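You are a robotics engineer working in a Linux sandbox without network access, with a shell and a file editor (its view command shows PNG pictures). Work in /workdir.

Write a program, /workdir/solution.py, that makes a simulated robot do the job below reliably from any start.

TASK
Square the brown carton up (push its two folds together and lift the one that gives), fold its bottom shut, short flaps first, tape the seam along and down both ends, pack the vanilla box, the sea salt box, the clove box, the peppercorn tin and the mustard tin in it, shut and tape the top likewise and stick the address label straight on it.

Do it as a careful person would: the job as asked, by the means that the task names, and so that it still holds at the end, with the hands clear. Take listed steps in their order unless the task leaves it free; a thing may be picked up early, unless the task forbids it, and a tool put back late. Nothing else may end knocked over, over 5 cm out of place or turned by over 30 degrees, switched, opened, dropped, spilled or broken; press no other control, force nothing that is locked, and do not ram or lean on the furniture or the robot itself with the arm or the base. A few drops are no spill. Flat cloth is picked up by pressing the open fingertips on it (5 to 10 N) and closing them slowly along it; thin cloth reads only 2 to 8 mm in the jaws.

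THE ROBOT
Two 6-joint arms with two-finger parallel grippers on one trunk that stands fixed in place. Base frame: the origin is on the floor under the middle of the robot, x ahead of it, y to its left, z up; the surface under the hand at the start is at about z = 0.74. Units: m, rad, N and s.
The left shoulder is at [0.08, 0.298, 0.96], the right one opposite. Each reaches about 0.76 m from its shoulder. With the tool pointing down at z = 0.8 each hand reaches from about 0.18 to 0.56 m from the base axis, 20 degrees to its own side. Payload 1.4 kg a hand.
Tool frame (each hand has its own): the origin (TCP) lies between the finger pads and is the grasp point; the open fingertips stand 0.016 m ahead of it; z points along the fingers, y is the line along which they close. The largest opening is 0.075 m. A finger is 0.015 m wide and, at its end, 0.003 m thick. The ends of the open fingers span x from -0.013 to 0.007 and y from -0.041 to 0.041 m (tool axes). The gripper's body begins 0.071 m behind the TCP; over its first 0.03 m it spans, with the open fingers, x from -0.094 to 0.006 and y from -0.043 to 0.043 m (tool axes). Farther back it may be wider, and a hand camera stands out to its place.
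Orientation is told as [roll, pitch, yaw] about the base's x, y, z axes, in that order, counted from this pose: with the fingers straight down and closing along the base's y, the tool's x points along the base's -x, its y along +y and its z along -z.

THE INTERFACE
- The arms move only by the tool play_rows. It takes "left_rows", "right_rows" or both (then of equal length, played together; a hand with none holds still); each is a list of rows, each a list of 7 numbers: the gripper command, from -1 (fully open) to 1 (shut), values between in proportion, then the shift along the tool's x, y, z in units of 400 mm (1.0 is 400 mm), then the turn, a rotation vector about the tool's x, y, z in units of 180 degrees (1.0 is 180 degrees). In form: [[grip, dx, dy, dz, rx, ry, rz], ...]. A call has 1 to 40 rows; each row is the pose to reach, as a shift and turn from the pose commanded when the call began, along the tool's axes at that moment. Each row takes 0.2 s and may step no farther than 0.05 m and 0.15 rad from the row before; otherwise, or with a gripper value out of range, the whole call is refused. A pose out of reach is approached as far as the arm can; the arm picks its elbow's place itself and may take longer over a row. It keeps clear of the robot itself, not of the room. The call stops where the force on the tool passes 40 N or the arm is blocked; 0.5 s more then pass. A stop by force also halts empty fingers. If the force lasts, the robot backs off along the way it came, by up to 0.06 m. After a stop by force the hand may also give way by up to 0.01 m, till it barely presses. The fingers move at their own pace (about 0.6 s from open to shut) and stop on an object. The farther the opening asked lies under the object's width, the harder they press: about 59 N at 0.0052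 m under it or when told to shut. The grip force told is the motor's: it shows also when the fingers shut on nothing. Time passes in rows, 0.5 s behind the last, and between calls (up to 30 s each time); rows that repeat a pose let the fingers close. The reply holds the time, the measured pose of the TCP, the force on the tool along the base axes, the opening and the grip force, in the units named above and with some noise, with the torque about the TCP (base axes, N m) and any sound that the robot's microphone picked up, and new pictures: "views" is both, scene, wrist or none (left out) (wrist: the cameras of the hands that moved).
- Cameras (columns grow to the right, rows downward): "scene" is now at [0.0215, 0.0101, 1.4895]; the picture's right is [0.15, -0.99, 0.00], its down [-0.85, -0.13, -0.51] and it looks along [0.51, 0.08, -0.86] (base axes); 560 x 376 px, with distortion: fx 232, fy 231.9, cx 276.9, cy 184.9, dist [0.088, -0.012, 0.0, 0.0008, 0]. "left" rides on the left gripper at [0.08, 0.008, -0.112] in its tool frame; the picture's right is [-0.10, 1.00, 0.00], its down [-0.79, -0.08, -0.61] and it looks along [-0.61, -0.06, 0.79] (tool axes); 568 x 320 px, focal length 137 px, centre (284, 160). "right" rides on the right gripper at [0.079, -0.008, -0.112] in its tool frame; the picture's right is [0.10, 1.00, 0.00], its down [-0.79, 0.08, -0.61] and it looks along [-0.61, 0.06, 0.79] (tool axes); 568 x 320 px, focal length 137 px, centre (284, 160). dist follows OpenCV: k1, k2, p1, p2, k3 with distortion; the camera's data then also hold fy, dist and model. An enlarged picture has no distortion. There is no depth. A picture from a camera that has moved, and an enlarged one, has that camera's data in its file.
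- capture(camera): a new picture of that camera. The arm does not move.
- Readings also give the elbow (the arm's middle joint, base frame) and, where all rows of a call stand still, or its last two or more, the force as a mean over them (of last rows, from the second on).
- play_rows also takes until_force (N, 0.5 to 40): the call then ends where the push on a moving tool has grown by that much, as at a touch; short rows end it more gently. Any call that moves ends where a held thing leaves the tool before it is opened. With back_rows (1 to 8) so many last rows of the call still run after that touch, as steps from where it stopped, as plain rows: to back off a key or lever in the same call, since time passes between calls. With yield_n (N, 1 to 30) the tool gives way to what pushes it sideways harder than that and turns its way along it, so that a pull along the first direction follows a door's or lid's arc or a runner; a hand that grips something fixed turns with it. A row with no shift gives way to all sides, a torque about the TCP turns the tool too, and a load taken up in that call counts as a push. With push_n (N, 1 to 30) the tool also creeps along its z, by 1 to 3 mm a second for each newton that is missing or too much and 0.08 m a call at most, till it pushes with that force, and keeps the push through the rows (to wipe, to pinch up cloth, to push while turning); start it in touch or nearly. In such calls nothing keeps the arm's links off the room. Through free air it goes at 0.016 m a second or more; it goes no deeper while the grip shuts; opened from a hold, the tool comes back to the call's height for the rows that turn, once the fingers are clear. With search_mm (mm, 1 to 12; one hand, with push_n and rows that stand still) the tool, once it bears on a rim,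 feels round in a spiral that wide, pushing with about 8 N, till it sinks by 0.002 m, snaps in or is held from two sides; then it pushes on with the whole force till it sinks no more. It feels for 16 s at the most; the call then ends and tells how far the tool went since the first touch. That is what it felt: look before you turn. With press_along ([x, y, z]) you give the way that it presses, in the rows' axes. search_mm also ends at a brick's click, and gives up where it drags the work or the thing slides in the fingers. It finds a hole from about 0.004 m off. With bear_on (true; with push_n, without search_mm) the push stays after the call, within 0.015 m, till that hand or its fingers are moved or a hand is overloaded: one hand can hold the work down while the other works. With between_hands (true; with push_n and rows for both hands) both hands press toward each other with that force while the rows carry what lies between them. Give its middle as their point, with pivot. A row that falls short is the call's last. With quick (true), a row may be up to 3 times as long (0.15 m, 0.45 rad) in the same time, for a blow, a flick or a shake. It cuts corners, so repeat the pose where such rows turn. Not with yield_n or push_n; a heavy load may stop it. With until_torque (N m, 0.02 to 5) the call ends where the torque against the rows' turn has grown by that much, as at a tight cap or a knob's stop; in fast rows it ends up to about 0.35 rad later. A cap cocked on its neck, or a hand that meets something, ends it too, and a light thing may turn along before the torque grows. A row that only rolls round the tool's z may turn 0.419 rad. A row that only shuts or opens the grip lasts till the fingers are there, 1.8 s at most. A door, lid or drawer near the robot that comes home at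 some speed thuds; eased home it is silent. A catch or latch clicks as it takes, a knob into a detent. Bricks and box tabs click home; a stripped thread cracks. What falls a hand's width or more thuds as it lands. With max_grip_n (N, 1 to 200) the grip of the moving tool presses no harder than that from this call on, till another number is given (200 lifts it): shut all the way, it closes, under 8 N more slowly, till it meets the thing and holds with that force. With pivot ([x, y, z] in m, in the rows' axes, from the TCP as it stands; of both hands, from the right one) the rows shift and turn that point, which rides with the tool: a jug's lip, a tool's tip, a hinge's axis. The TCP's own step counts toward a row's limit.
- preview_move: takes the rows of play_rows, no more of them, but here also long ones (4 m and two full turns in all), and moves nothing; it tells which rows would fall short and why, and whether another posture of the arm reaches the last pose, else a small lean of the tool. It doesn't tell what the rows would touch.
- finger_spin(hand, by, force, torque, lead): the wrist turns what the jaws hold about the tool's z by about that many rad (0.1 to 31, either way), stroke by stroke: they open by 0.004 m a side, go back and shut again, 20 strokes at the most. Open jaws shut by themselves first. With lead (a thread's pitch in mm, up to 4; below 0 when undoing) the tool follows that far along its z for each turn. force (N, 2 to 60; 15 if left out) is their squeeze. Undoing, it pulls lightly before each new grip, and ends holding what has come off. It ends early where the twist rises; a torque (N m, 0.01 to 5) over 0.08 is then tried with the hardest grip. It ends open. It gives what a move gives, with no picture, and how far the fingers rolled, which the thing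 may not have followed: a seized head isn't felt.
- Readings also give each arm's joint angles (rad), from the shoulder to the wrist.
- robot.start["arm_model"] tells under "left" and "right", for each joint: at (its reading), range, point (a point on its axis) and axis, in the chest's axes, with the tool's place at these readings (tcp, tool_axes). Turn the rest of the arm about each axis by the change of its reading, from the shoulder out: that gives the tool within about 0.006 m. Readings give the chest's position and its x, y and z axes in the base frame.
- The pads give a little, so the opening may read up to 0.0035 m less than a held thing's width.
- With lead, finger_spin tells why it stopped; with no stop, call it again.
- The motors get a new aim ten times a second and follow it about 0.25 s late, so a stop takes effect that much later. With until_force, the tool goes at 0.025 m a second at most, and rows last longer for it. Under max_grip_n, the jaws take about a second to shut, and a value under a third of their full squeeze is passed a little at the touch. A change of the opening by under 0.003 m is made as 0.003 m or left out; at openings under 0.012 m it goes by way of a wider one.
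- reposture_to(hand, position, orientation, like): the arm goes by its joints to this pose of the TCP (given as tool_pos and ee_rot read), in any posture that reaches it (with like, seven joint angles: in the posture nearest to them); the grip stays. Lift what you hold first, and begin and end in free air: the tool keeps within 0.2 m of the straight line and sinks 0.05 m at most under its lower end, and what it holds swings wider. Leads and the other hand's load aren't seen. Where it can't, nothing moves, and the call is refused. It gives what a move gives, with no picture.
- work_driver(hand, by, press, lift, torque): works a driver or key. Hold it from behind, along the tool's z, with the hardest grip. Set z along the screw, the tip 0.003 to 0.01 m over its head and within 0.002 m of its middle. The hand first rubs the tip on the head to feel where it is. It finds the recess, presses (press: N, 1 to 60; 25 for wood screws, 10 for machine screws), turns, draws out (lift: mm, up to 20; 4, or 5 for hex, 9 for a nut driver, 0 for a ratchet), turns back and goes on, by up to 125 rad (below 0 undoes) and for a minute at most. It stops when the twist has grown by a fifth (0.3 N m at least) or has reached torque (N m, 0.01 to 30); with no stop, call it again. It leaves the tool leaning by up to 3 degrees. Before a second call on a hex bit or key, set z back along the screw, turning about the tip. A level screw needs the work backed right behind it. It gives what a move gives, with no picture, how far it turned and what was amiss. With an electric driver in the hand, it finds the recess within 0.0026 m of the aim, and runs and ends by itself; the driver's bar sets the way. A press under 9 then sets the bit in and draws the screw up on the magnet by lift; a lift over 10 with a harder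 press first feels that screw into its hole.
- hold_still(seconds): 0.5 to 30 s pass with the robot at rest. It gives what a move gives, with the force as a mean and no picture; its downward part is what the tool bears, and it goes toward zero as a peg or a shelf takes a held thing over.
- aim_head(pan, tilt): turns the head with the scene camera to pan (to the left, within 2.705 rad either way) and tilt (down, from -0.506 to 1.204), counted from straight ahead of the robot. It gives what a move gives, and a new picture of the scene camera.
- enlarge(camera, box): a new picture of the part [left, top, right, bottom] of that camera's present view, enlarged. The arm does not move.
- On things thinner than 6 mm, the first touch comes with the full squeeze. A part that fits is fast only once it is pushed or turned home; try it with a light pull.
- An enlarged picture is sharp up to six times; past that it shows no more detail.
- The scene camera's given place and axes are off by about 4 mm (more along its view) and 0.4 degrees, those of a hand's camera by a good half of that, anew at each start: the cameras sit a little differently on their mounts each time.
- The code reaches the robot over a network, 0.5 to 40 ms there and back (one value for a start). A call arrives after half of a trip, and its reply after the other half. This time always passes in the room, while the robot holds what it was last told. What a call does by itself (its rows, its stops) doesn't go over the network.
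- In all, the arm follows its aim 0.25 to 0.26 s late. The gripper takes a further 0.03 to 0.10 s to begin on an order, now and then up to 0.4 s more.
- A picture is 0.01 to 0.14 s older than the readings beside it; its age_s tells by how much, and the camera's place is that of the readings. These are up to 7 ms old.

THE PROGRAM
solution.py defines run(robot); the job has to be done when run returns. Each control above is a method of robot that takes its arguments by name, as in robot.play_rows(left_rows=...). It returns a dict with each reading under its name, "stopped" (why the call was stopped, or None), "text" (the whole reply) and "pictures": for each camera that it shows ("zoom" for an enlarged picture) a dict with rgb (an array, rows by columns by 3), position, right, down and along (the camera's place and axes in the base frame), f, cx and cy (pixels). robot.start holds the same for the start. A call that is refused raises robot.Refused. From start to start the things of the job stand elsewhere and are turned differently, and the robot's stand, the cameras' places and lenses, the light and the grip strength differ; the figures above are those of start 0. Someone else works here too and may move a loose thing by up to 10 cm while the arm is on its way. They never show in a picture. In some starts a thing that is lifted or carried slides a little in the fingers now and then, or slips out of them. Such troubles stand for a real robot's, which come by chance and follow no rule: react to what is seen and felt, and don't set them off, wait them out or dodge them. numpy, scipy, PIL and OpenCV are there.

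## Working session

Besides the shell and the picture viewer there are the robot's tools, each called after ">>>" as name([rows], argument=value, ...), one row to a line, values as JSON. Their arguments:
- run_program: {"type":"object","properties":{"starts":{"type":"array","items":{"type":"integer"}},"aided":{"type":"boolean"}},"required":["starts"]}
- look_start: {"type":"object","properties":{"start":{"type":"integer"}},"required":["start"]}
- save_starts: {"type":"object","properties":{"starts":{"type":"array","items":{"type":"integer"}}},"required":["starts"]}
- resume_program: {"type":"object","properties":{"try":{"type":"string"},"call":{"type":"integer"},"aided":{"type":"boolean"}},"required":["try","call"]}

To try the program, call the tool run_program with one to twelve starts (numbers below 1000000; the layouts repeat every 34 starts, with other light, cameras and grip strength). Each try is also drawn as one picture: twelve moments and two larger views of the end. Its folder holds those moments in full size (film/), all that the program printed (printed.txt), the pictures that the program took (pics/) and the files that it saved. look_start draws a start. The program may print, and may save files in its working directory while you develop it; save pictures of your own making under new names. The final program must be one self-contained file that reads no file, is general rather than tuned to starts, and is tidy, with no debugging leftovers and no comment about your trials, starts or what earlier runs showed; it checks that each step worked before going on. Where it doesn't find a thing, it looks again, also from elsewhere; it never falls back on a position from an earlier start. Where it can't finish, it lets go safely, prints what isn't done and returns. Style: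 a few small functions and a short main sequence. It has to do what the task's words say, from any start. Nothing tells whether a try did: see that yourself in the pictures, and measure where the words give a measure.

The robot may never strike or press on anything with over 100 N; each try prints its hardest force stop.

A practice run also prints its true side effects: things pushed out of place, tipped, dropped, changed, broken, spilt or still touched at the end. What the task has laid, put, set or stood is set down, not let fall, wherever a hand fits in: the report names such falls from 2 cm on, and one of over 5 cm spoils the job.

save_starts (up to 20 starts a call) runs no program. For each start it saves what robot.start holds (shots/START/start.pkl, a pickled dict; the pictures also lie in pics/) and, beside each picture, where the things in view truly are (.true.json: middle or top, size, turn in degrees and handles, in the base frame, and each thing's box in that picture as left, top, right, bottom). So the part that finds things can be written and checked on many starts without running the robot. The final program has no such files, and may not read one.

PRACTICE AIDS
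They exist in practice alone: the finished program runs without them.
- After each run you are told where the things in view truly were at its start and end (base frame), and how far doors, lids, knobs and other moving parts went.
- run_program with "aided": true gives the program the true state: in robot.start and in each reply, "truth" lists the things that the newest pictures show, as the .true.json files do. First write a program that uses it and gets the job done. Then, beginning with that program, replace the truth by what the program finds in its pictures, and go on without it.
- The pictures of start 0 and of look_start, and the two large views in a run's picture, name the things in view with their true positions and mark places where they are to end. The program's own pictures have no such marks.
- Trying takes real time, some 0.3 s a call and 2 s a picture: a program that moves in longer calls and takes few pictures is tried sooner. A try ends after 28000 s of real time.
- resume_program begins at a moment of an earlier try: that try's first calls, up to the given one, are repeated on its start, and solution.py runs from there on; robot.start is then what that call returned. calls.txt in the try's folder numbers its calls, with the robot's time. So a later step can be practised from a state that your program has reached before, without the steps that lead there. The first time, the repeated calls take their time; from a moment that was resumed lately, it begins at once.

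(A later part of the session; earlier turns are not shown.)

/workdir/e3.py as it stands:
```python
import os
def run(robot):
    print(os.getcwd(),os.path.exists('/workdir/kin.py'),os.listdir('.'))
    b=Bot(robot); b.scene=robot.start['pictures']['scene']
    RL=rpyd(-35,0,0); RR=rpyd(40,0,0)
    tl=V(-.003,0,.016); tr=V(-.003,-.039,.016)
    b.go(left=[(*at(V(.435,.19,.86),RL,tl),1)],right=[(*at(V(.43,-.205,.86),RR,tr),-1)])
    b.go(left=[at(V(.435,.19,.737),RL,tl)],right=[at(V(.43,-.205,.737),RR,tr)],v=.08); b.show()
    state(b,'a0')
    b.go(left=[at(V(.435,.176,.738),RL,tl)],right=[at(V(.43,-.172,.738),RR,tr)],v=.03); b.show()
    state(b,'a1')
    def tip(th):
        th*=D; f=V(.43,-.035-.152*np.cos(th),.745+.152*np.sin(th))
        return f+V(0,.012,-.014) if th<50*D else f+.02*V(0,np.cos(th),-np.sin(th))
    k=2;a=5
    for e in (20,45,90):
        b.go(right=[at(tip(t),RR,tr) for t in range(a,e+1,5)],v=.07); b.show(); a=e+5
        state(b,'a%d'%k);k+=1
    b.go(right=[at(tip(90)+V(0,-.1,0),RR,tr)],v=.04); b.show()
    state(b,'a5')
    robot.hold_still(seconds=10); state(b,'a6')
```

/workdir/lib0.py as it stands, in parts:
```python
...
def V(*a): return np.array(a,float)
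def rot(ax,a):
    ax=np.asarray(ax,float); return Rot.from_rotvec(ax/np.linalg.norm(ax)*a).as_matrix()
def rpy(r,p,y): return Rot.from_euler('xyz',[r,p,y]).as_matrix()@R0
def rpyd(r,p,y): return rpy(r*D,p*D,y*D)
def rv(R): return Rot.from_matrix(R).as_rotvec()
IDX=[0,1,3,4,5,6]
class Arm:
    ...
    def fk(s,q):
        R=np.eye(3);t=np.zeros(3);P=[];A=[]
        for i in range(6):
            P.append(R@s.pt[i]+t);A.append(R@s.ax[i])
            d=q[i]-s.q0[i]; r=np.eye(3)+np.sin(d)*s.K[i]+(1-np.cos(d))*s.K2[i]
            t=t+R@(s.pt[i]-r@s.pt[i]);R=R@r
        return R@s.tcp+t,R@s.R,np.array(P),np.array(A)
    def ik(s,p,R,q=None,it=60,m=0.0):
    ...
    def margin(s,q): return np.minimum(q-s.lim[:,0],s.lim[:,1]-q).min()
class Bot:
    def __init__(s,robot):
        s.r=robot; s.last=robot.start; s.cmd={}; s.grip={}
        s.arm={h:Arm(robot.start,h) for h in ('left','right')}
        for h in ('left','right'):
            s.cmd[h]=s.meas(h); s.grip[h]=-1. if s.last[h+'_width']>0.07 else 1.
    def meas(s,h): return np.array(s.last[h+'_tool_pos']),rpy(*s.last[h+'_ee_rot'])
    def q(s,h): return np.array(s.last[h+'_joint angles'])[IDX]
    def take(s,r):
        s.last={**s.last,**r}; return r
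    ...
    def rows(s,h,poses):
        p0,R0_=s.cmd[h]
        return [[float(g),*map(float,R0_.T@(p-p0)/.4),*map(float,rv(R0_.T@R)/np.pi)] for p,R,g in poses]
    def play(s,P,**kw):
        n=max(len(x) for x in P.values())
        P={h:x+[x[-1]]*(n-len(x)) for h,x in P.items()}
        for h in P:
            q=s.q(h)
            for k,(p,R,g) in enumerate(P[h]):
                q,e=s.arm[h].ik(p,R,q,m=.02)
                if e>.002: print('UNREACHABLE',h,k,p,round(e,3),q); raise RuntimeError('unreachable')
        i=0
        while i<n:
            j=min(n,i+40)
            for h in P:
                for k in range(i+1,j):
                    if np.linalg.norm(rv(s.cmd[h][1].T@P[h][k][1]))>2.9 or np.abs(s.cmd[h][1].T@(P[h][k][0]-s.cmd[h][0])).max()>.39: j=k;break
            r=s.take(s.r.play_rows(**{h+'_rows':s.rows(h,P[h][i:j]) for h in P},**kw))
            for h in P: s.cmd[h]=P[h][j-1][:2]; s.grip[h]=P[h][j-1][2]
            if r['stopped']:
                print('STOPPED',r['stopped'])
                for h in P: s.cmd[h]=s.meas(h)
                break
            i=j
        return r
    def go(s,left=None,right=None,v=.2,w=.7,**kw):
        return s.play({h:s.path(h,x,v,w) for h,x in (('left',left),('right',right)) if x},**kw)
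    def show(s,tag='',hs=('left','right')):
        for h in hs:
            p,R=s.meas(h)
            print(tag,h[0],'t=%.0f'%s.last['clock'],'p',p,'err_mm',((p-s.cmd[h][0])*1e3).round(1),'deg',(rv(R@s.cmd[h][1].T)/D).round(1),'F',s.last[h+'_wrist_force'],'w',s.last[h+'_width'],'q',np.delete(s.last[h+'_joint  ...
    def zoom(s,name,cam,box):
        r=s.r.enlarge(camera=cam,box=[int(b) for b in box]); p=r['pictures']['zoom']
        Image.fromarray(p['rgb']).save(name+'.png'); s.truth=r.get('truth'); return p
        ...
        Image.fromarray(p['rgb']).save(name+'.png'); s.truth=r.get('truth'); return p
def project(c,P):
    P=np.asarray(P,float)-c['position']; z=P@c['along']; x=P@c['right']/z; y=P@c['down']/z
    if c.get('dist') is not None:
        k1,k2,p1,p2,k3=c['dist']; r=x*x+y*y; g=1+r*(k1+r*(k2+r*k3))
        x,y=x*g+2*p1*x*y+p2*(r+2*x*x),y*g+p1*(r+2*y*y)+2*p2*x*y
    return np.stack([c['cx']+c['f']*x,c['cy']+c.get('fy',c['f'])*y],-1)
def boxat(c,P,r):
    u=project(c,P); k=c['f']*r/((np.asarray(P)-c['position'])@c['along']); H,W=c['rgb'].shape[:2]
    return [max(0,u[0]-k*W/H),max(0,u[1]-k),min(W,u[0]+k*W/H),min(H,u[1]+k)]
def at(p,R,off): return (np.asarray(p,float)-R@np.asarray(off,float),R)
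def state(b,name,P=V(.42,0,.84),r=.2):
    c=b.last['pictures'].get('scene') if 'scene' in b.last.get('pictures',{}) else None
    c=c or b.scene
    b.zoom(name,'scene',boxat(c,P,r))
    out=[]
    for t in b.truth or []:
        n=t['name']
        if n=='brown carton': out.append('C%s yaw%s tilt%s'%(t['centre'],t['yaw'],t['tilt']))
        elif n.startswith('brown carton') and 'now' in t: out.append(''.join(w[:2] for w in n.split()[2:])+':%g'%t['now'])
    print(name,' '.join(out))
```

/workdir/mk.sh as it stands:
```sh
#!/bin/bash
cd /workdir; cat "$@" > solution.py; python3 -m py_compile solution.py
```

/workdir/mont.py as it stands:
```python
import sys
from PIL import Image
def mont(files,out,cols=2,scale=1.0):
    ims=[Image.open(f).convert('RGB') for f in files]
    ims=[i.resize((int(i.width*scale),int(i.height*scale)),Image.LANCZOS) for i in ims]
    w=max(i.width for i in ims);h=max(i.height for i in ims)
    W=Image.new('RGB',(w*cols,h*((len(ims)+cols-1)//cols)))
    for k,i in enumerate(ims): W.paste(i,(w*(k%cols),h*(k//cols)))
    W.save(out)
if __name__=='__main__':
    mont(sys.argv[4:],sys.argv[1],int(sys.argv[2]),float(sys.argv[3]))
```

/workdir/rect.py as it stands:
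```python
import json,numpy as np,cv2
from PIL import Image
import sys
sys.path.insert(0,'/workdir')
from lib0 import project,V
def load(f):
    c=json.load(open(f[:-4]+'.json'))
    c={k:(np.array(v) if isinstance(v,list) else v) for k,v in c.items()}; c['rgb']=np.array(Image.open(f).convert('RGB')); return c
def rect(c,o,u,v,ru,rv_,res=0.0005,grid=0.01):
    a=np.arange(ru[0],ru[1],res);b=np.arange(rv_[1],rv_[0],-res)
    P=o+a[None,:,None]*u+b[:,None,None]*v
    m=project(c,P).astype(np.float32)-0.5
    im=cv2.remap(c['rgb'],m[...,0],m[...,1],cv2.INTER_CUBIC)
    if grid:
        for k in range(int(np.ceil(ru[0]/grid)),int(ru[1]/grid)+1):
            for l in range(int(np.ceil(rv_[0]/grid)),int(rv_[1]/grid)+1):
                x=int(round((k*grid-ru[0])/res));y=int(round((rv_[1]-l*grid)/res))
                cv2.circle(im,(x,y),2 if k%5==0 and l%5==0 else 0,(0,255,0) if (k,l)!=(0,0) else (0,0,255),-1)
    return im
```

>>> run_program(starts=[5])

```text
start 5: the program ran to its end; ended at 9 s after 10 calls; force stops 0; side effects: none; picture: runs/008_start5/film.png
truly, at the start (base frame, m): brown carton middle [0.45, 0.012, 0.742], turned -3.0 degrees; vanilla box middle [0.386, 0.277, 0.753], turned -67.0 degrees; brown carton inside top [0.448, -0.033, 0.818], turned -3.0 degrees; sea salt box middle [0.676, 0.411, 0.76], turned -3.0 degrees; clove box middle [0.503, 0.323, 0.758], turned 123.0 degrees; peppercorn tin middle [0.646, 0.317, 0.76], turned -72.0 degrees; mustard tin middle [0.517, 0.437, 0.76], turned -42.0 degrees; address label middle [0.516, -0.251, 0.815], turned -86.0 degrees; red tape gun middle [0.49, -0.435, 0.769], turned 15.0 degrees; label feeder middle [0.542, -0.249, 0.777], turned -86.0 degrees; brown carton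 left bottom flap middle [0.415, -0.071, 0.748], turned to 0.0 degrees (shut 90.0, open 0.0); brown carton front bottom flap middle [0.445, -0.077, 0.742], turned to 0.0 degrees (shut 90.0, open 0.0)
truly, at the end (base frame, m): brown carton middle [0.45, 0.012, 0.742], turned -3.0 degrees; vanilla box middle [0.386, 0.277, 0.753], turned -67.0 degrees; brown carton inside top [0.448, -0.033, 0.818], turned -3.0 degrees; sea salt box middle [0.676, 0.411, 0.76], turned -3.0 degrees; clove box middle [0.503, 0.323, 0.758], turned 123.0 degrees; peppercorn tin middle [0.646, 0.317, 0.76], turned -72.0 degrees; mustard tin middle [0.517, 0.437, 0.76], turned -42.0 degrees; address label middle [0.516, -0.251, 0.815], turned -86.0 degrees; brown carton left wall middle [0.42, 0.013, 0.748], turned to 2.0 degrees (shut 90.0, open 0.0); brown carton left top flap middle [0.425, 0.098, 0.748], turned to 0.0 degrees (shut 90.0, open 0.0); brown carton front top flap middle [0.455, 0.1, 0.742], turned to 0.0 degrees (shut 90.0, open 0.0); brown carton left bottom flap middle [0.415, -0.071, 0.748], turned to 0.0 degrees (shut 90.0, open 0.0); brown carton front bottom flap middle [0.445, -0.077, 0.742], turned to 0.0 degrees (shut 90.0, open 0.0); brown carton back wall middle [0.6, 0.003, 0.751], turned to 178.0 degrees (shut 90.0, open 0.0); brown carton back top flap middle [0.605, 0.092, 0.751], turned to 0.0 degrees (shut 90.0, open 0.0); brown carton back bottom flap middle [0.595, -0.086, 0.751], turned to 0.0 degrees (shut 90.0, open 0.0)
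truly, parts that move: brown carton left bottom flap turns from 90 (shut) to 0 (open) degrees: 0 at the start, 0 to 0 on the way, 0 at the end; brown carton front bottom flap turns from 90 (shut) to 0 (open) degrees: 0 at the start, 0 to 0 on the way, 0 at the end; brown carton left wall turns from 90 (shut) to 0 (open) degrees: 2 at the start, 2 to 2 on the way, 2 at the end; brown carton left top flap turns from 90 (shut) to 0 (open) degrees: 0 at the start, 0 to 0 on the way, 0 at the end; brown carton front top flap turns from 90 (shut) to 0 (open) degrees: 0 at the start, 0 to 0 on the way, 0 at the end; brown carton back wall turns from 90 (shut) to 0 (open) degrees: 178 at the start, 178 to 178 on the way, 178 at the end; brown carton back top flap turns from 90 (shut) to 0 (open) degrees: 0 at the start, 0 to 0 on the way, 0 at the end; brown carton back bottom flap turns from 90 (shut) to 0 (open) degrees: 0 at the start, 0 to 0 on the way, 0 at the end
none s
f r t=4 p [0.4182 0.0502 1.0529] err_mm [-1.8  0.2  2.9] deg [ 0.1 -0.4 -0.4] F [-3.4, -1.6, -0.2] w 0.0749 q [0.43 0.52 1.64 0.06 0.37 1.82]
g r t=6 p [0.419  0.0505 1.052 ] err_mm [-1.   0.5  2. ] deg [-0.1 -0.2 -0.2] F [-1.4, 0.2, 0.4] w 0.0 q [0.43 0.53 1.62 0.08 0.37 1.82]
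k r t=9 p [0.4219 0.0494 1.0453] err_mm [ 1.9 -0.6 -4.7] deg [-0.4  0.6 -0.4] F [1.3, 0.3, -0.8] w 0.0749 q [ 0.52  0.23  2.   -0.42  0.53 -0.91]
```

```bash
cd /workdir; python3 - <<'E'
from rect import *
import pickle
from lib0 import rpy
ims=[]
for n,p,R,c in pickle.load(open('runs/008_start5/o.pkl','rb')):
    if n=='k': continue
    ims.append(rect(c,p+R[:,0]*(-.02),-R[:,2],R[:,1],(-.03,.27),(-.11,.11),res=.0005))
c=load('runs/005_start5/pics/024_zoom.png')
p=V(.2997,-.0496,1.0411);R=rpy(np.pi/2,-.017,.009)
ims.append(rect(c,p+R[:,1]*.045,-R[:,2],-R[:,0],(-.03,.27),(-.1,.12),res=.0005))
ims.append(rect(c,p,-R[:,2],-R[:,0],(-.03,.27),(-.1,.12),res=.0005))
im=np.vstack([np.hstack(ims[:2]),np.hstack(ims[2:])])
Image.fromarray((255*(im/255)**.6).astype('u1')).save('pics/a.png')
E
```

```text
(no output)
```

View /workdir/pics/a.png

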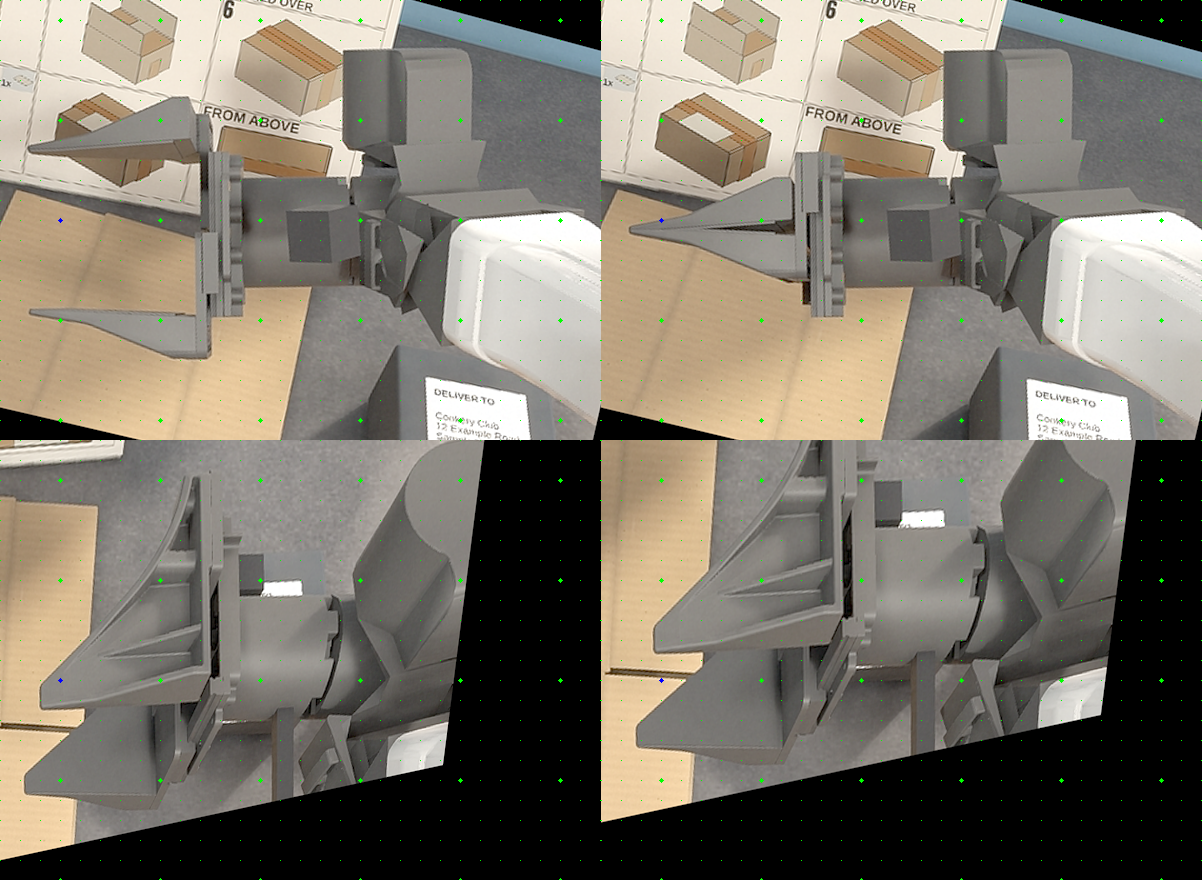

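```bash
cd /workdir
sed -i 's/RL=rpyd(-35,0,0); RR=rpyd(40,0,0)/RL=rot([1,0,0],-35*D)@rpyd(0,-10,0); RR=rot([1,0,0],40*D)@rpyd(0,-20,0)/; s/V(.435,.176,.738)/V(.435,.168,.738)/' e3.py; ./mk.sh lib0.py e3.py
```

```text
(no output)
```

>>> run_program(starts=[0], aided=true)

```text
start 0: the program ran to its end; ended at 25 s after 15 calls; force stops 0; side effects: pc carton right is still touched; picture: runs/009_start0/film.png
truly, at the start (base frame, m): vanilla box middle [0.606, 0.135, 0.753], turned 110.0 degrees; brown carton inside top [0.385, 0.07, 0.818], turned -90.0 degrees; sea salt box middle [0.464, 0.319, 0.76], turned 14.0 degrees; clove box middle [0.59, 0.274, 0.758], turned 67.0 degrees; peppercorn tin middle [0.384, 0.235, 0.76], turned 47.0 degrees; mustard tin middle [0.263, 0.365, 0.76], turned 91.0 degrees; address label middle [0.55, -0.275, 0.815], turned -90.0 degrees; brown carton back bottom flap middle [0.341, -0.08, 0.751], turned to 0.0 degrees (shut 90.0, open 0.0); brown carton front bottom flap middle [0.341, 0.07, 0.742], turned to 0.0 degrees (shut 90.0, open 0.0); brown carton back wall middle [0.43, -0.08, 0.751], turned to 178.0 degrees (shut 90.0, open 0.0); brown carton left bottom flap middle [0.345, 0.1, 0.748], turned to 0.0 degrees (shut 90.0, open 0.0); brown carton left wall middle [0.43, 0.1, 0.748], turned to 2.0 degrees (shut 90.0, open 0.0); brown carton back top flap middle [0.519, -0.08, 0.751], turned to 0.0 degrees (shut 90.0, open 0.0); brown carton front top flap middle [0.519, 0.07, 0.742], turned to 0.0 degrees (shut 90.0, open 0.0); brown carton left top flap middle [0.515, 0.1, 0.748], turned to 0.0 degrees (shut 90.0, open 0.0); label feeder middle [0.576, -0.275, 0.777], turned -90.0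 degrees
truly, at the end (base frame, m): vanilla box middle [0.606, 0.135, 0.753], turned 110.0 degrees; brown carton inside top [0.388, 0.107, 0.855], turned -91.0 degrees; sea salt box middle [0.464, 0.319, 0.76], turned 14.0 degrees; clove box middle [0.59, 0.274, 0.758], turned 67.0 degrees; peppercorn tin middle [0.384, 0.235, 0.76], turned 47.0 degrees; mustard tin middle [0.263, 0.365, 0.76], turned 91.0 degrees; address label middle [0.55, -0.275, 0.815], turned -90.0 degrees; brown carton right wall middle [0.43, -0.088, 0.861], turned to 2.1 degrees (shut 90.0, open 0.0); brown carton back wall middle [0.43, -0.057, 0.855], turned to 177.9 degrees (shut 90.0, open 0.0); brown carton left wall middle [0.432, 0.106, 0.778], turned to 2.1 degrees (shut 90.0, open 0.0); brown carton right bottom flap middle [0.345, -0.087, 0.861], turned to -0.0 degrees (shut 90.0, open 0.0); brown carton back bottom flap middle [0.341, -0.056, 0.855], turned to 0.0 degrees (shut 90.0, open 0.0); brown carton left top flap middle [0.517, 0.105, 0.778], turned to 0.0 degrees (shut 90.0, open 0.0); brown carton left bottom flap middle [0.347, 0.107, 0.778], turned to 0.0 degrees (shut 90.0, open 0.0); brown carton back top flap middle [0.519, -0.058, 0.855], turned to 0.0 degrees (shut 90.0, open 0.0); brown carton front top flap middle [0.521, 0.074, 0.785], turned to 0.0 degrees (shut 90.0, open 0.0)
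truly, parts that move: brown carton back bottom flap turns from 90 (shut) to 0 (open) degrees: 0 at the start, 0 to 0 on the way, 0 at the end; brown carton front bottom flap turns from 90 (shut) to 0 (open) degrees: 0 at the start, 0 to 0 on the way, 0 at the end; brown carton back wall turns from 90 (shut) to 0 (open) degrees: 178 at the start, 177.9 to 178 on the way, 177.9 at the end; brown carton left bottom flap turns from 90 (shut) to 0 (open) degrees: 0 at the start, 0 to 0 on the way, 0 at the end; brown carton left wall turns from 90 (shut) to 0 (open) degrees: 2 at the start, 2 to 2.1 on the way, 2.1 at the end; brown carton back top flap turns from 90 (shut) to 0 (open) degrees: 0 at the start, 0 to 0 on the way, 0 at the end; brown carton front top flap turns from 90 (shut) to 0 (open) degrees: 0 at the start, 0 to 0 on the way, 0 at the end; brown carton left top flap turns from 90 (shut) to 0 (open) degrees: 0 at the start, 0 to 0 on the way, 0 at the end
/workdir/runs/009_start0 True ['.link', 'solution.py', 'printed.txt', 'pics']
 l t=4 p [0.4326 0.1991 0.7559] err_mm [3.3 0.4 6.4] deg [ 0.3 -0.8 -0.2] F [-1.1, -0.1, 3.8] w 0.0 q [0.01 0.74 1.9  0.27 0.98 0.13]
 r t=4 p [ 0.4234 -0.1837  0.7791] err_mm [1.7 0.4 6.3] deg [-0.2 -0.6 -0.3] F [-0.5, 0.0, 1.9] w 0.0749 q [ 0.02  0.58  2.17 -0.08  0.94  0.3 ]
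a0 C[0.43, 0.07, 0.742] yaw-90.0 tilt0 lewa:2 bawa:178 letofl:0 lebofl:0 babofl:0 batofl:0 frtofl:0 frbofl:0
 l t=6 p [0.4346 0.1785 0.7566] err_mm [5.3 1.8 6.1] deg [ 0.4 -1.  -0.1] F [1.0, 0.5, 1.8] w 0.0 q [0.06 0.74 1.9  0.23 0.99 0.19]
 r t=6 p [ 0.4257 -0.1637  0.7791] err_mm [  4.  -12.6   5.3] deg [-1.  -0.1 -1.7] F [-2.3, -6.2, 7.0] w 0.0749 q [ 0.08  0.58  2.18 -0.12  0.99  0.39]
a1 C[0.43, 0.065, 0.742] yaw-90.0 tilt0 lewa:2 bawa:178 letofl:0 babofl:0 lebofl:0 batofl:0 frtofl:0 frbofl:0
 l t=7 p [0.4345 0.1785 0.7566] err_mm [5.2 1.8 6.1] deg [ 0.4 -1.  -0.1] F [-0.1, 2.4, 3.7] w 0.0 q [0.06 0.74 1.9  0.23 0.99 0.19]
 r t=7 p [ 0.4198 -0.1604  0.8046] err_mm [ -1.9 -15.4 -14.2] deg [-3.   0.9 -1.5] F [-0.3, -5.2, -3.7] w 0.0749 q [0.11 0.48 2.17 0.   1.03 0.4 ]
a2 C[0.428, 0.066, 0.749] yaw-91.0 tilt4 lewa:2 bawa:178 letofl:0 babofl:0 lebofl:0 batofl:0 frtofl:0 frbofl:0
 l t=9 p [0.4345 0.1789 0.7566] err_mm [5.2 2.2 6.1] deg [ 0.4 -1.  -0. ] F [0.1, 0.9, 2.8] w 0.0 q [0.06 0.74 1.9  0.23 0.99 0.19]
 r t=9 p [ 0.4225 -0.1238  0.8595] err_mm [  0.8 -14.2 -14.8] deg [-3.2  0.5 -1.8] F [3.1, -2.5, -2.2] w 0.0749 q [0.21 0.35 2.09 0.16 1.09 0.5 ]
a3 C[0.43, 0.071, 0.772] yaw-91.0 tilt17 bawa:178 lewa:2 babofl:0 batofl:0 letofl:0 lebofl:0 frtofl:0 frbofl:0
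 l t=11 p [0.435  0.1816 0.7563] err_mm [5.7 4.9 5.8] deg [ 0.5 -0.9  0.4] F [0.0, 3.5, 4.5] w 0.0 q [0.05 0.74 1.9  0.24 0.99 0.19]
 r t=11 p [ 0.4426 -0.0617  0.9125] err_mm [ 20.9 -47.6  -0.3] deg [-6.4 -2.7 -4.9] F [0.0, -17.4, 8.4] w 0.0749 q [0.39 0.32 1.88 0.28 1.28 0.66]
a4 bawa:177.9 lewa:2.1 ribofl:-0 batofl:0 babofl:0 letofl:0 lebofl:0 frtofl:0 frbofl:0
 l t=15 p [0.4348 0.1815 0.7565] err_mm [5.5 4.8 6. ] deg [ 0.4 -0.9  0.4] F [-0.3, 2.3, 3.5] w 0.0 q [0.05 0.74 1.9  0.24 0.99 0.19]
 r t=15 p [ 0.4232 -0.1131  0.9082] err_mm [ 1.5  1.  -4.6] deg [-0.5  0.5 -0.4] F [3.2, 1.5, -1.9] w 0.0749 q [0.22 0.27 2.   0.31 1.04 0.51]
a5 riwa:2.1 bawa:177.9 lewa:2.1 ribofl:-0 ritofl:-0 babofl:0 letofl:0 lebofl:0 batofl:0
a6 riwa:2.1 bawa:177.9 lewa:2.1 ribofl:-0 babofl:0 letofl:0 lebofl:0 batofl:0 frtofl:0
```

```bash
cd /workdir; python3 - <<'E'
s=open('lib0.py').read()
s=s.replace("            if r['stopped']:\n","            LOG.append(({h:s.cmd[h] for h in s.cmd},{k:v for k,v in r.items() if k!='pictures'})); pickle.dump(LOG,open('log.pkl','wb'))\n            if r['stopped']:\n")
s=s.replace("class Bot:","LOG=[]\nclass Bot:")
s=s[:s.index('def state(')]+'''def tr(truth):
    out=[]
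    for t in truth or []:
        n=t['name']
        if n=='brown carton': out.append('C%s yaw%s tilt%s'%(t['centre'],t['yaw'],t['tilt']))
        elif n.startswith('brown carton') and 'now' in t and (abs(t['now'])>.5 or 'wall' in n): out.append(''.join(w[0] for w in n.split()[2:])+':%g'%t['now'])
    return ' '.join(sorted(out))
def state(b,name,P=V(.42,0,.84),r=.2):
    b.zoom(name,'scene',boxat(b.scene,P,r)); print(name,tr(b.truth))
'''
open('lib0.py','w').write(s)
E
cat > e3.py <<'E'
def run(robot):
    b=Bot(robot); b.scene=robot.start['pictures']['scene']
    RL=rot([1,0,0],-12*D)@rpyd(0,-15,0); RR=rot([1,0,0],12*D)@rpyd(0,-20,0)
    t=V(-.003,0,.016)
    b.go(left=[(*at(V(.435,.185,.86),RL,t),1)],right=[(*at(V(.435,-.2,.86),RR,t),1)])
    b.go(left=[at(V(.435,.185,.74),RL,t)],right=[at(V(.435,-.2,.74),RR,t)],v=.08); b.show()
    state(b,'a0')
    for k in range(1,9):
        d=.012*k; e=max(0,k-1)*2*D
        r=b.go(left=[at(V(.435,.185-d,.74),rot([1,0,0],-e)@RL,t)],right=[at(V(.435,-.2+d,.74),rot([1,0,0],e)@RR,t)],v=.03); b.show()
        print(tr(r['truth']))
        if r['stopped'] or any(x['name'].endswith('wall') and 10<x['now']<170 for x in r['truth']): break
    state(b,'a1')
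E
./mk.sh lib0.py e3.py
```

```text
(no output)
```

>>> run_program(starts=[0], aided=true)

```text
start 0: the program ran to its end; ended at 12 s after 12 calls; force stops 0; side effects: pc carton is still touched; pc carton right is still touched; pc carton back is still touched; pc carton left is still touched; picture: runs/010_start0/film.png
truly, at the start (base frame, m): vanilla box middle [0.606, 0.135, 0.753], turned 110.0 degrees; brown carton inside top [0.385, 0.07, 0.818], turned -90.0 degrees; sea salt box middle [0.464, 0.319, 0.76], turned 14.0 degrees; clove box middle [0.59, 0.274, 0.758], turned 67.0 degrees; peppercorn tin middle [0.384, 0.235, 0.76], turned 47.0 degrees; mustard tin middle [0.263, 0.365, 0.76], turned 91.0 degrees; address label middle [0.55, -0.275, 0.815], turned -90.0 degrees; brown carton back bottom flap middle [0.341, -0.08, 0.751], turned to 0.0 degrees (shut 90.0, open 0.0); brown carton front bottom flap middle [0.341, 0.07, 0.742], turned to 0.0 degrees (shut 90.0, open 0.0); brown carton back wall middle [0.43, -0.08, 0.751], turned to 178.0 degrees (shut 90.0, open 0.0); brown carton left bottom flap middle [0.345, 0.1, 0.748], turned to 0.0 degrees (shut 90.0, open 0.0); brown carton left wall middle [0.43, 0.1, 0.748], turned to 2.0 degrees (shut 90.0, open 0.0); brown carton back top flap middle [0.519, -0.08, 0.751], turned to 0.0 degrees (shut 90.0, open 0.0); brown carton front top flap middle [0.519, 0.07, 0.742], turned to 0.0 degrees (shut 90.0, open 0.0); brown carton left top flap middle [0.515, 0.1, 0.748], turned to 0.0 degrees (shut 90.0, open 0.0); label feeder middle [0.576, -0.275, 0.777], turned -90.0 degrees
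truly, at the end (base frame, m): brown carton middle [0.431, 0.07, 0.742], turned -90.0 degrees; vanilla box middle [0.606, 0.135, 0.753], turned 110.0 degrees; brown carton inside top [0.386, 0.07, 0.818], turned -90.0 degrees; sea salt box middle [0.464, 0.319, 0.76], turned 14.0 degrees; clove box middle [0.59, 0.274, 0.758], turned 67.0 degrees; peppercorn tin middle [0.384, 0.235, 0.76], turned 47.0 degrees; mustard tin middle [0.263, 0.365, 0.76], turned 91.0 degrees; address label middle [0.55, -0.275, 0.815], turned -90.0 degrees; brown carton left wall middle [0.43, 0.1, 0.748], turned to 2.0 degrees (shut 90.0, open 0.0); brown carton right wall middle [0.431, -0.111, 0.744], turned to 2.0 degrees (shut 90.0, open 0.0); brown carton back wall middle [0.431, -0.08, 0.751], turned to 178.0 degrees (shut 90.0, open 0.0); brown carton right bottom flap middle [0.346, -0.111, 0.744], turned to -0.0 degrees (shut 90.0, open 0.0); brown carton left top flap middle [0.515, 0.1, 0.748], turned to 0.0 degrees (shut 90.0, open 0.0); brown carton left bottom flap middle [0.345, 0.1, 0.748], turned to 0.0 degrees (shut 90.0, open 0.0); brown carton back bottom flap middle [0.342, -0.08, 0.751], turned to 0.0 degrees (shut 90.0, open 0.0); brown carton front top flap middle [0.519, 0.07, 0.742], turned to 0.0 degrees (shut 90.0, open 0.0)
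truly, parts that move: brown carton back bottom flap turns from 90 (shut) to 0 (open) degrees: 0 at the start, 0 to 0 on the way, 0 at the end; brown carton front bottom flap turns from 90 (shut) to 0 (open) degrees: 0 at the start, 0 to 0 on the way, 0 at the end; brown carton back wall turns from 90 (shut) to 0 (open) degrees: 178 at the start, 178 to 178 on the way, 178 at the end; brown carton left bottom flap turns from 90 (shut) to 0 (open) degrees: 0 at the start, 0 to 0 on the way, 0 at the end; brown carton left wall turns from 90 (shut) to 0 (open) degrees: 2 at the start, 2 to 2 on the way, 2 at the end; brown carton back top flap turns from 90 (shut) to 0 (open) degrees: 0 at the start, 0 to 0 on the way, 0 at the end; brown carton front top flap turns from 90 (shut) to 0 (open) degrees: 0 at the start, 0 to 0 on the way, 0 at the end; brown carton left top flap turns from 90 (shut) to 0 (open) degrees: 0 at the start, 0 to 0 on the way, 0 at the end
7  4.2] deg [-0.3 -0.4 -0.2] F [-2.0, -3.6, 5.1] w 0.0 q [0.19 0.56 2.09 0.09 1.45 0.25]
C[0.43, 0.07, 0.742] yaw-90.0 tilt0 bw:178 lw:2
 l t=6 p [0.4323 0.1737 0.7597] err_mm [4.3 9.1 5.5] deg [ 1.8 -1.   0.2] F [0.8, 2.9, 4.3] w 0.0 q [0.24 0.63 1.96 0.23 1.44 0.29]
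 r t=6 p [ 0.4285 -0.186   0.7581] err_mm [ 1.8 -6.6  4.5] deg [-1.5 -0.8 -0.3] F [0.5, -2.9, 3.9] w 0.0 q [0.22 0.57 2.09 0.08 1.45 0.28]
C[0.43, 0.069, 0.742] yaw-90.0 tilt0 bw:178 lw:2
 l t=7 p [0.4324 0.1728 0.7598] err_mm [ 4.4 19.8  5.7] deg [ 3.6 -0.9  0.7] F [-0.2, 5.4, 6.2] w 0.0 q [0.24 0.63 1.96 0.23 1.44 0.3 ]
 r t=7 p [ 0.429  -0.1841  0.7583] err_mm [  2.3 -16.2   4.8] deg [-3.  -0.5 -0.8] F [-0.4, -4.5, 2.5] w 0.0 q [0.22 0.57 2.08 0.08 1.45 0.3 ]
C[0.43, 0.07, 0.742] yaw-90.0 tilt0 bw:178 lw:2
 l t=8 p [0.4324 0.1716 0.7594] err_mm [ 4.4 30.1  5.4] deg [ 5.5 -0.7  1.7] F [-1.5, 7.3, 9.8] w 0.0 q [0.24 0.63 1.96 0.23 1.44 0.32]
 r t=8 p [ 0.4291 -0.1831  0.758 ] err_mm [  2.4 -26.8   4.7] deg [-4.9 -0.2 -1.7] F [-2.0, -6.8, 6.9] w 0.0 q [0.22 0.58 2.08 0.08 1.45 0.31]
C[0.43, 0.07, 0.742] yaw-90.0 tilt0 bw:178 lw:2
 l t=9 p [0.4325 0.1708 0.7592] err_mm [ 4.5 40.8  5.4] deg [ 7.5 -0.5  2.3] F [-4.9, 11.8, 11.0] w 0.0 q [0.24 0.63 1.96 0.23 1.44 0.33]
 r t=9 p [ 0.4294 -0.1822  0.7578] err_mm [  2.7 -37.4   4.6] deg [-6.8  0.  -2.7] F [-3.1, -11.6, 12.6] w 0.0 q [0.22 0.58 2.08 0.08 1.46 0.33]
C[0.43, 0.07, 0.742] yaw-90.0 tilt0 bw:178 lw:2
 l t=10 p [0.4323 0.17   0.759 ] err_mm [ 4.3 51.5  5.4] deg [ 9.6 -0.3  2.8] F [-5.1, 14.2, 13.4] w 0.0 q [0.25 0.63 1.95 0.23 1.45 0.35]
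 r t=10 p [ 0.4292 -0.1814  0.758 ] err_mm [  2.5 -48.2   5. ] deg [-8.6  0.2 -3.6] F [-2.2, -13.2, 14.0] w 0.0 q [0.22 0.58 2.08 0.08 1.46 0.35]
C[0.43, 0.07, 0.742] yaw-90.0 tilt0 bw:178 lw:2
 l t=11 p [0.4327 0.1687 0.7587] err_mm [ 4.7 61.7  5.3] deg [11.8  0.   3.6] F [-5.3, 16.6, 14.6] w 0.0 q [0.25 0.63 1.95 0.24 1.46 0.36]
 r t=11 p [ 0.4295 -0.1802  0.7574] err_mm [  2.8 -58.5   4.6] deg [-10.5   0.4  -4.2] F [-6.0, -16.7, 17.5] w 0.0 q [0.23 0.58 2.08 0.08 1.46 0.36]
C[0.43, 0.07, 0.742] yaw-90.0 tilt0 bw:178 lw:2
 l t=12 p [0.4327 0.1681 0.7585] err_mm [ 4.7 72.7  5.3] deg [13.9  0.1  4.1] F [-6.4, 20.2, 18.8] w 0.0 q [0.26 0.64 1.95 0.24 1.46 0.37]
 r t=12 p [ 0.4298 -0.1792  0.7573] err_mm [  3.1 -69.1   4.7] deg [-12.6   0.7  -5.2] F [-5.2, -21.1, 21.8] w 0.0 q [0.23 0.58 2.08 0.08 1.47 0.39]
C[0.431, 0.07, 0.742] yaw-90.0 tilt0 bw:178 lw:2
a1 C[0.431, 0.07, 0.742] yaw-90.0 tilt0 bw:178 lw:2
```

```bash
cd /workdir; python3 - <<'E'
from lib0 import *
st=pickle.load(open('shots/0/start.pkl','rb'))
L=pickle.load(open('runs/010_start0/log.pkl','rb'))
X=[];Y=[]
for h in ('left','right'):
    a=Arm(st,h)
    for cmd,r in L:
        q=np.array(r[h+'_joint angles'])[IDX]
        qc,e=a.ik(*cmd[h],q); p,R,P,A=a.fk(q)
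        qm,_=a.ik(np.array(r[h+'_tool_pos']),rpy(*r[h+'_ee_rot']),q)
        J=np.vstack([np.cross(A,p-P).T,A.T]); tau=J.T@np.r_[r[h+'_wrist_force'],r[h+'_torque']]
        print(h[0],(q-qc).round(3),tau.round(2),np.abs(qm-q).max().round(4)); X.append(q-qc);Y.append(tau)
X=np.array(X);Y=np.array(Y)
print((X*Y).sum(0)/(X*X).sum(0))
E
```

```text
l [-0.01   0.009 -0.025  0.018  0.002 -0.011] [-0.16 -0.2  -0.12  0.07  0.06 -0.04] 0.0014
l [-0.004 -0.012 -0.007  0.01   0.002 -0.006] [-0.36 -1.62 -1.11 -0.21 -0.03 -0.01] 0.0016
l [-0.021 -0.018  0.001  0.013  0.022 -0.02 ] [-1.4  -1.46 -0.13  0.41  0.49 -0.18] 0.0022
l [-0.011 -0.019  0.     0.011  0.03  -0.018] [-1.11 -1.54 -0.89 -0.1   0.34 -0.14] 0.0014
l [-0.024 -0.025 -0.     0.029  0.058 -0.033] [-1.94 -1.97 -0.69  0.17  0.7  -0.24] 0.0013
l [-0.036 -0.032  0.002  0.05   0.089 -0.038] [-2.52 -2.89 -0.69  0.52  0.89 -0.27] 0.0011
l [-0.05  -0.038  0.004  0.07   0.118 -0.052] [-3.6  -2.52  0.81  1.45  1.27 -0.59] 0.0019
l [-0.061 -0.048  0.003  0.096  0.149 -0.065] [-4.52 -3.23  0.65  1.59  1.56 -0.62] 0.0027
l [-0.071 -0.054 -0.001  0.13   0.183 -0.078] [-5.32 -3.49  0.77  1.79  1.91 -0.78] 0.0006
l [-0.083 -0.064  0.001  0.156  0.212 -0.095] [-6.53 -4.56  0.78  2.2   2.26 -0.87] 0.0013
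r [ 0.005 -0.014  0.001  0.002  0.005  0.005] [ 0.52 -0.73 -0.53 -0.01 -0.29  0.16] 0.0029
r [ 0.005 -0.018  0.     0.007  0.005  0.003] [-0.   -0.31 -0.62 -0.28  0.    0.03] 0.0009
r [-0.018 -0.019  0.009  0.006  0.003 -0.016] [-1.08 -1.3   0.01  0.36  0.31 -0.14] 0.0015
r [-0.006 -0.019  0.004  0.01   0.026 -0.012] [-1.04 -1.37 -0.79 -0.16  0.32 -0.17] 0.0007
r [-0.019 -0.023  0.     0.03   0.048 -0.026] [-1.55 -0.53  0.13  0.29  0.56 -0.2 ] 0.001
r [-0.033 -0.029 -0.     0.05   0.075 -0.037] [-2.21 -1.76 -0.    0.5   0.73 -0.28] 0.0014
r [-0.046 -0.038  0.002  0.073  0.106 -0.047] [-3.81 -3.46 -0.41  0.64  1.26 -0.48] 0.0013
r [-0.059 -0.048  0.003  0.095  0.133 -0.059] [-4.53 -4.05 -0.9   0.48  1.54 -0.52] 0.0031
r [-0.073 -0.057  0.005  0.122  0.159 -0.075] [-5.34 -4.42  0.23  1.34  1.79 -0.67] 0.0028
r [-0.084 -0.069  0.008  0.149  0.191 -0.084] [-7.04 -5.9  -0.56  1.21  2.42 -0.84] 0.0009
[76.795  74.1306  4.5328 11.6371 11.1466  9.3919]
```

```bash
cd /workdir
python3 - <<'E'
s=open('lib0.py').read()
head=s[:s.index('LOG=[]')]
tail=s[s.index('def project'):]
mid='''LOG=[]
K=V(80,80,80,10,10,10)
FR=V(.008,.012,.006,.006,.005,.005)
class Hand:
    def __init__(s,bot,side):
        s.bot=bot; s.side=side; s.arm=Arm(MODEL or bot.r.start,side)
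        s.q=s.read(); s.qc=s.q.copy(); s.qt=s.q.copy(); s.bias=np.zeros(6); s.dirn=np.zeros(6)
        s.grip=-1. if bot.last[side+'_width']>.07 else 1.
        s.F=np.zeros(3); s.tip=np.zeros(3); s.mass=0; s.com=np.zeros(3)
    def read(s):
        l=s.bot.last; q=np.array(l[s.side+'_joint angles'])[IDX]
        return s.arm.ik(np.array(l[s.side+'_tool_pos']),rpy(*l[s.side+'_ee_rot']),q,it=3)[0]
    def pose(s,q=None):
        p,R=s.arm.fk(s.q if q is None else q)[:2]; return p+R@s.tip,R
    def jac(s,q,off):
        p,R,P,A=s.arm.fk(q); return np.cross(A,p+R@off-P).T
    def sag(s,q): return s.jac(q,s.com).T@V(0,0,9.81*s.mass)/K
    def force(s):
        J=s.jac(s.q,s.tip).T/K[:,None]/FR[:,None]
        return np.linalg.lstsq(J,(s.qc-s.q-s.sag(s.q))/FR,rcond=None)[0]
    def path(s,wps,v,w):
        q=s.qt; p,R=s.pose(q); g=s.grip; F=s.F; out=[]; dirn=s.dirn
        for wp in wps:
            p1=np.array(wp.get('p',p),float); R1=wp.get('R',R); g1=wp.get('g',g); F1=np.array(wp.get('F',F),float)
            d=rv(R1@R.T); n=wp.get('n') or max(1,int(np.ceil(max(np.linalg.norm(p1-p)/(v*.2),np.linalg.norm(d)/(w*.2),np.linalg.norm(F1-F)/3))))
            for k in range(1,n+1):
                Rk=Rot.from_rotvec(d*k/n).as_matrix()@R; pk=p+(p1-p)*k/n
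                q1,e=s.arm.ik(pk-Rk@s.tip,Rk,q,m=.02)
                if e>.002: raise RuntimeError('unreachable %s %s %.3f %s'%(s.side,pk,e,q1))
                dirn=np.clip(dirn+(q1-q)/.006,-1,1); q=q1; Fk=F+(F1-F)*k/n
                out.append((q,q+s.sag(q)+s.jac(q,s.tip).T@Fk/K+s.bias+FF*FR*dirn,g1,Fk,dirn))
            p,R,g,F=p1,R1,g1,F1
        return out
FF=.7
MODEL=None
class Bot:
    def __init__(s,robot):
        s.r=robot; s.last=dict(robot.start); s.L=Hand(s,'left'); s.R=Hand(s,'right'); s.truth=s.last.get('truth')
    def take(s,r):
        s.last.update(r); s.truth=r.get('truth')
        for h in (s.L,s.R): h.q=h.read()
        return r
    def play(s,P,**kw):
        n=max(len(x) for x in P.values())
        P={h:x+[x[-1]]*(n-len(x)) for h,x in P.items()}
        i=0
        while i<n:
            j=min(n,i+40); rows={}
            for h in P:
                p0,R0_=h.arm.fk(h.qc)[:2]; rows[h]=[]
                for k in range(i,j):
                    p,R=h.arm.fk(np.clip(P[h][k][1],h.arm.lim[:,0]+.01,h.arm.lim[:,1]-.01))[:2]
                    row=[float(P[h][k][2]),*map(float,R0_.T@(p-p0)/.4),*map(float,rv(R0_.T@R)/np.pi)]
                    if k>i and (max(map(abs,row[1:4]))>.98 or np.linalg.norm(row[4:])>.9): j=k;break
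                    rows[h].append(row)
            r=s.take(s.r.play_rows(**{h.side+'_rows':rows[h][:j-i] for h in P},**kw))
            for h in P:
                h.qt,qc,h.grip,h.F,h.dirn=P[h][j-1]; h.qc=np.clip(qc,h.arm.lim[:,0]+.01,h.arm.lim[:,1]-.01)
            LOG.append(({h.side:(h.qt,h.qc,h.q,h.dirn,h.F,h.mass) for h in P},{k:v for k,v in r.items() if k!='pictures'})); pickle.dump(LOG,open('log.pkl','wb'))
            if r['stopped']:
                print('STOPPED',r['stopped'])
                for h in P: h.qc=h.q.copy(); h.qt=h.q.copy(); h.F=np.zeros(3)
                break
            i=j
        return r
    def go(s,L=None,R=None,v=.2,w=.6,**kw):
        return s.play({h:h.path(x if isinstance(x,list) else [x],v,w) for h,x in ((s.L,L),(s.R,R)) if x},**kw)
    def show(s,tag='',hs='LR'):
        for n in hs:
            h=getattr(s,n); p,R=h.pose(); pt,Rt=h.pose(h.qt)
            print(tag,n,'t=%.0f'%s.last['clock'],p,'e',((p-pt)*1e3).round(1),(rv(R@Rt.T)/D).round(1),'F',h.force().round(1),'w',s.last[h.side+'_width'],'q',h.q.round(2))
    def zoom(s,name,cam,box):
        r=s.r.enlarge(camera=cam,box=[int(b) for b in box]); p=r['pictures']['zoom']
        Image.fromarray(p['rgb']).save(name+'.png'); s.truth=r.get('truth'); return p
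    def cap(s,name,cam):
        r=s.r.capture(camera=cam); p=r['pictures'][cam]
        Image.fromarray(p['rgb']).save(name+'.png'); s.truth=r.get('truth'); return p
W=dict
X,Y,Z=np.eye(3)
'''
open('lib1.py','w').write(head+mid+tail)
E
cat > e3.py <<'E'
def run(robot):
    b=Bot(robot); b.scene=robot.start['pictures']['scene']
    RL=rot(X,-10*D)@rpyd(0,-15,0); RR=rot(X,10*D)@rpyd(0,-20,0)
    b.L.tip=b.R.tip=V(-.003,0,.016)
    b.go(W(p=(.435,.187,.86),R=RL,g=1),W(p=(.435,-.2,.86),R=RR,g=1)); b.show()
    b.go(W(p=(.435,.187,.745),F=(0,0,-1)),W(p=(.435,-.2,.745),F=(0,0,-1)),v=.08); b.show()
    b.go(W(p=(.435,.174,.745)),W(p=(.435,-.187,.745)),v=.03); b.show()
    state(b,'a0')
    for F in (10,20,28,34):
        r=b.go(W(F=(0,-F,0)),W(F=(0,F,0))); b.show(); print(tr(b.truth))
        if r['stopped'] or any(x['name'].endswith('wall') and 10<x['now']<170 for x in r['truth']): break
    else:
      for z in (.755,.77,.79):
        r=b.go(None,W(p=(.435,-.187,z)),v=.02); b.show(); print(tr(b.truth))
        if r['stopped'] or any(x['name'].endswith('wall') and 10<x['now']<170 for x in r['truth']): break
    state(b,'a1')
E
./mk.sh lib1.py e3.py
```

```text
(no output)
```

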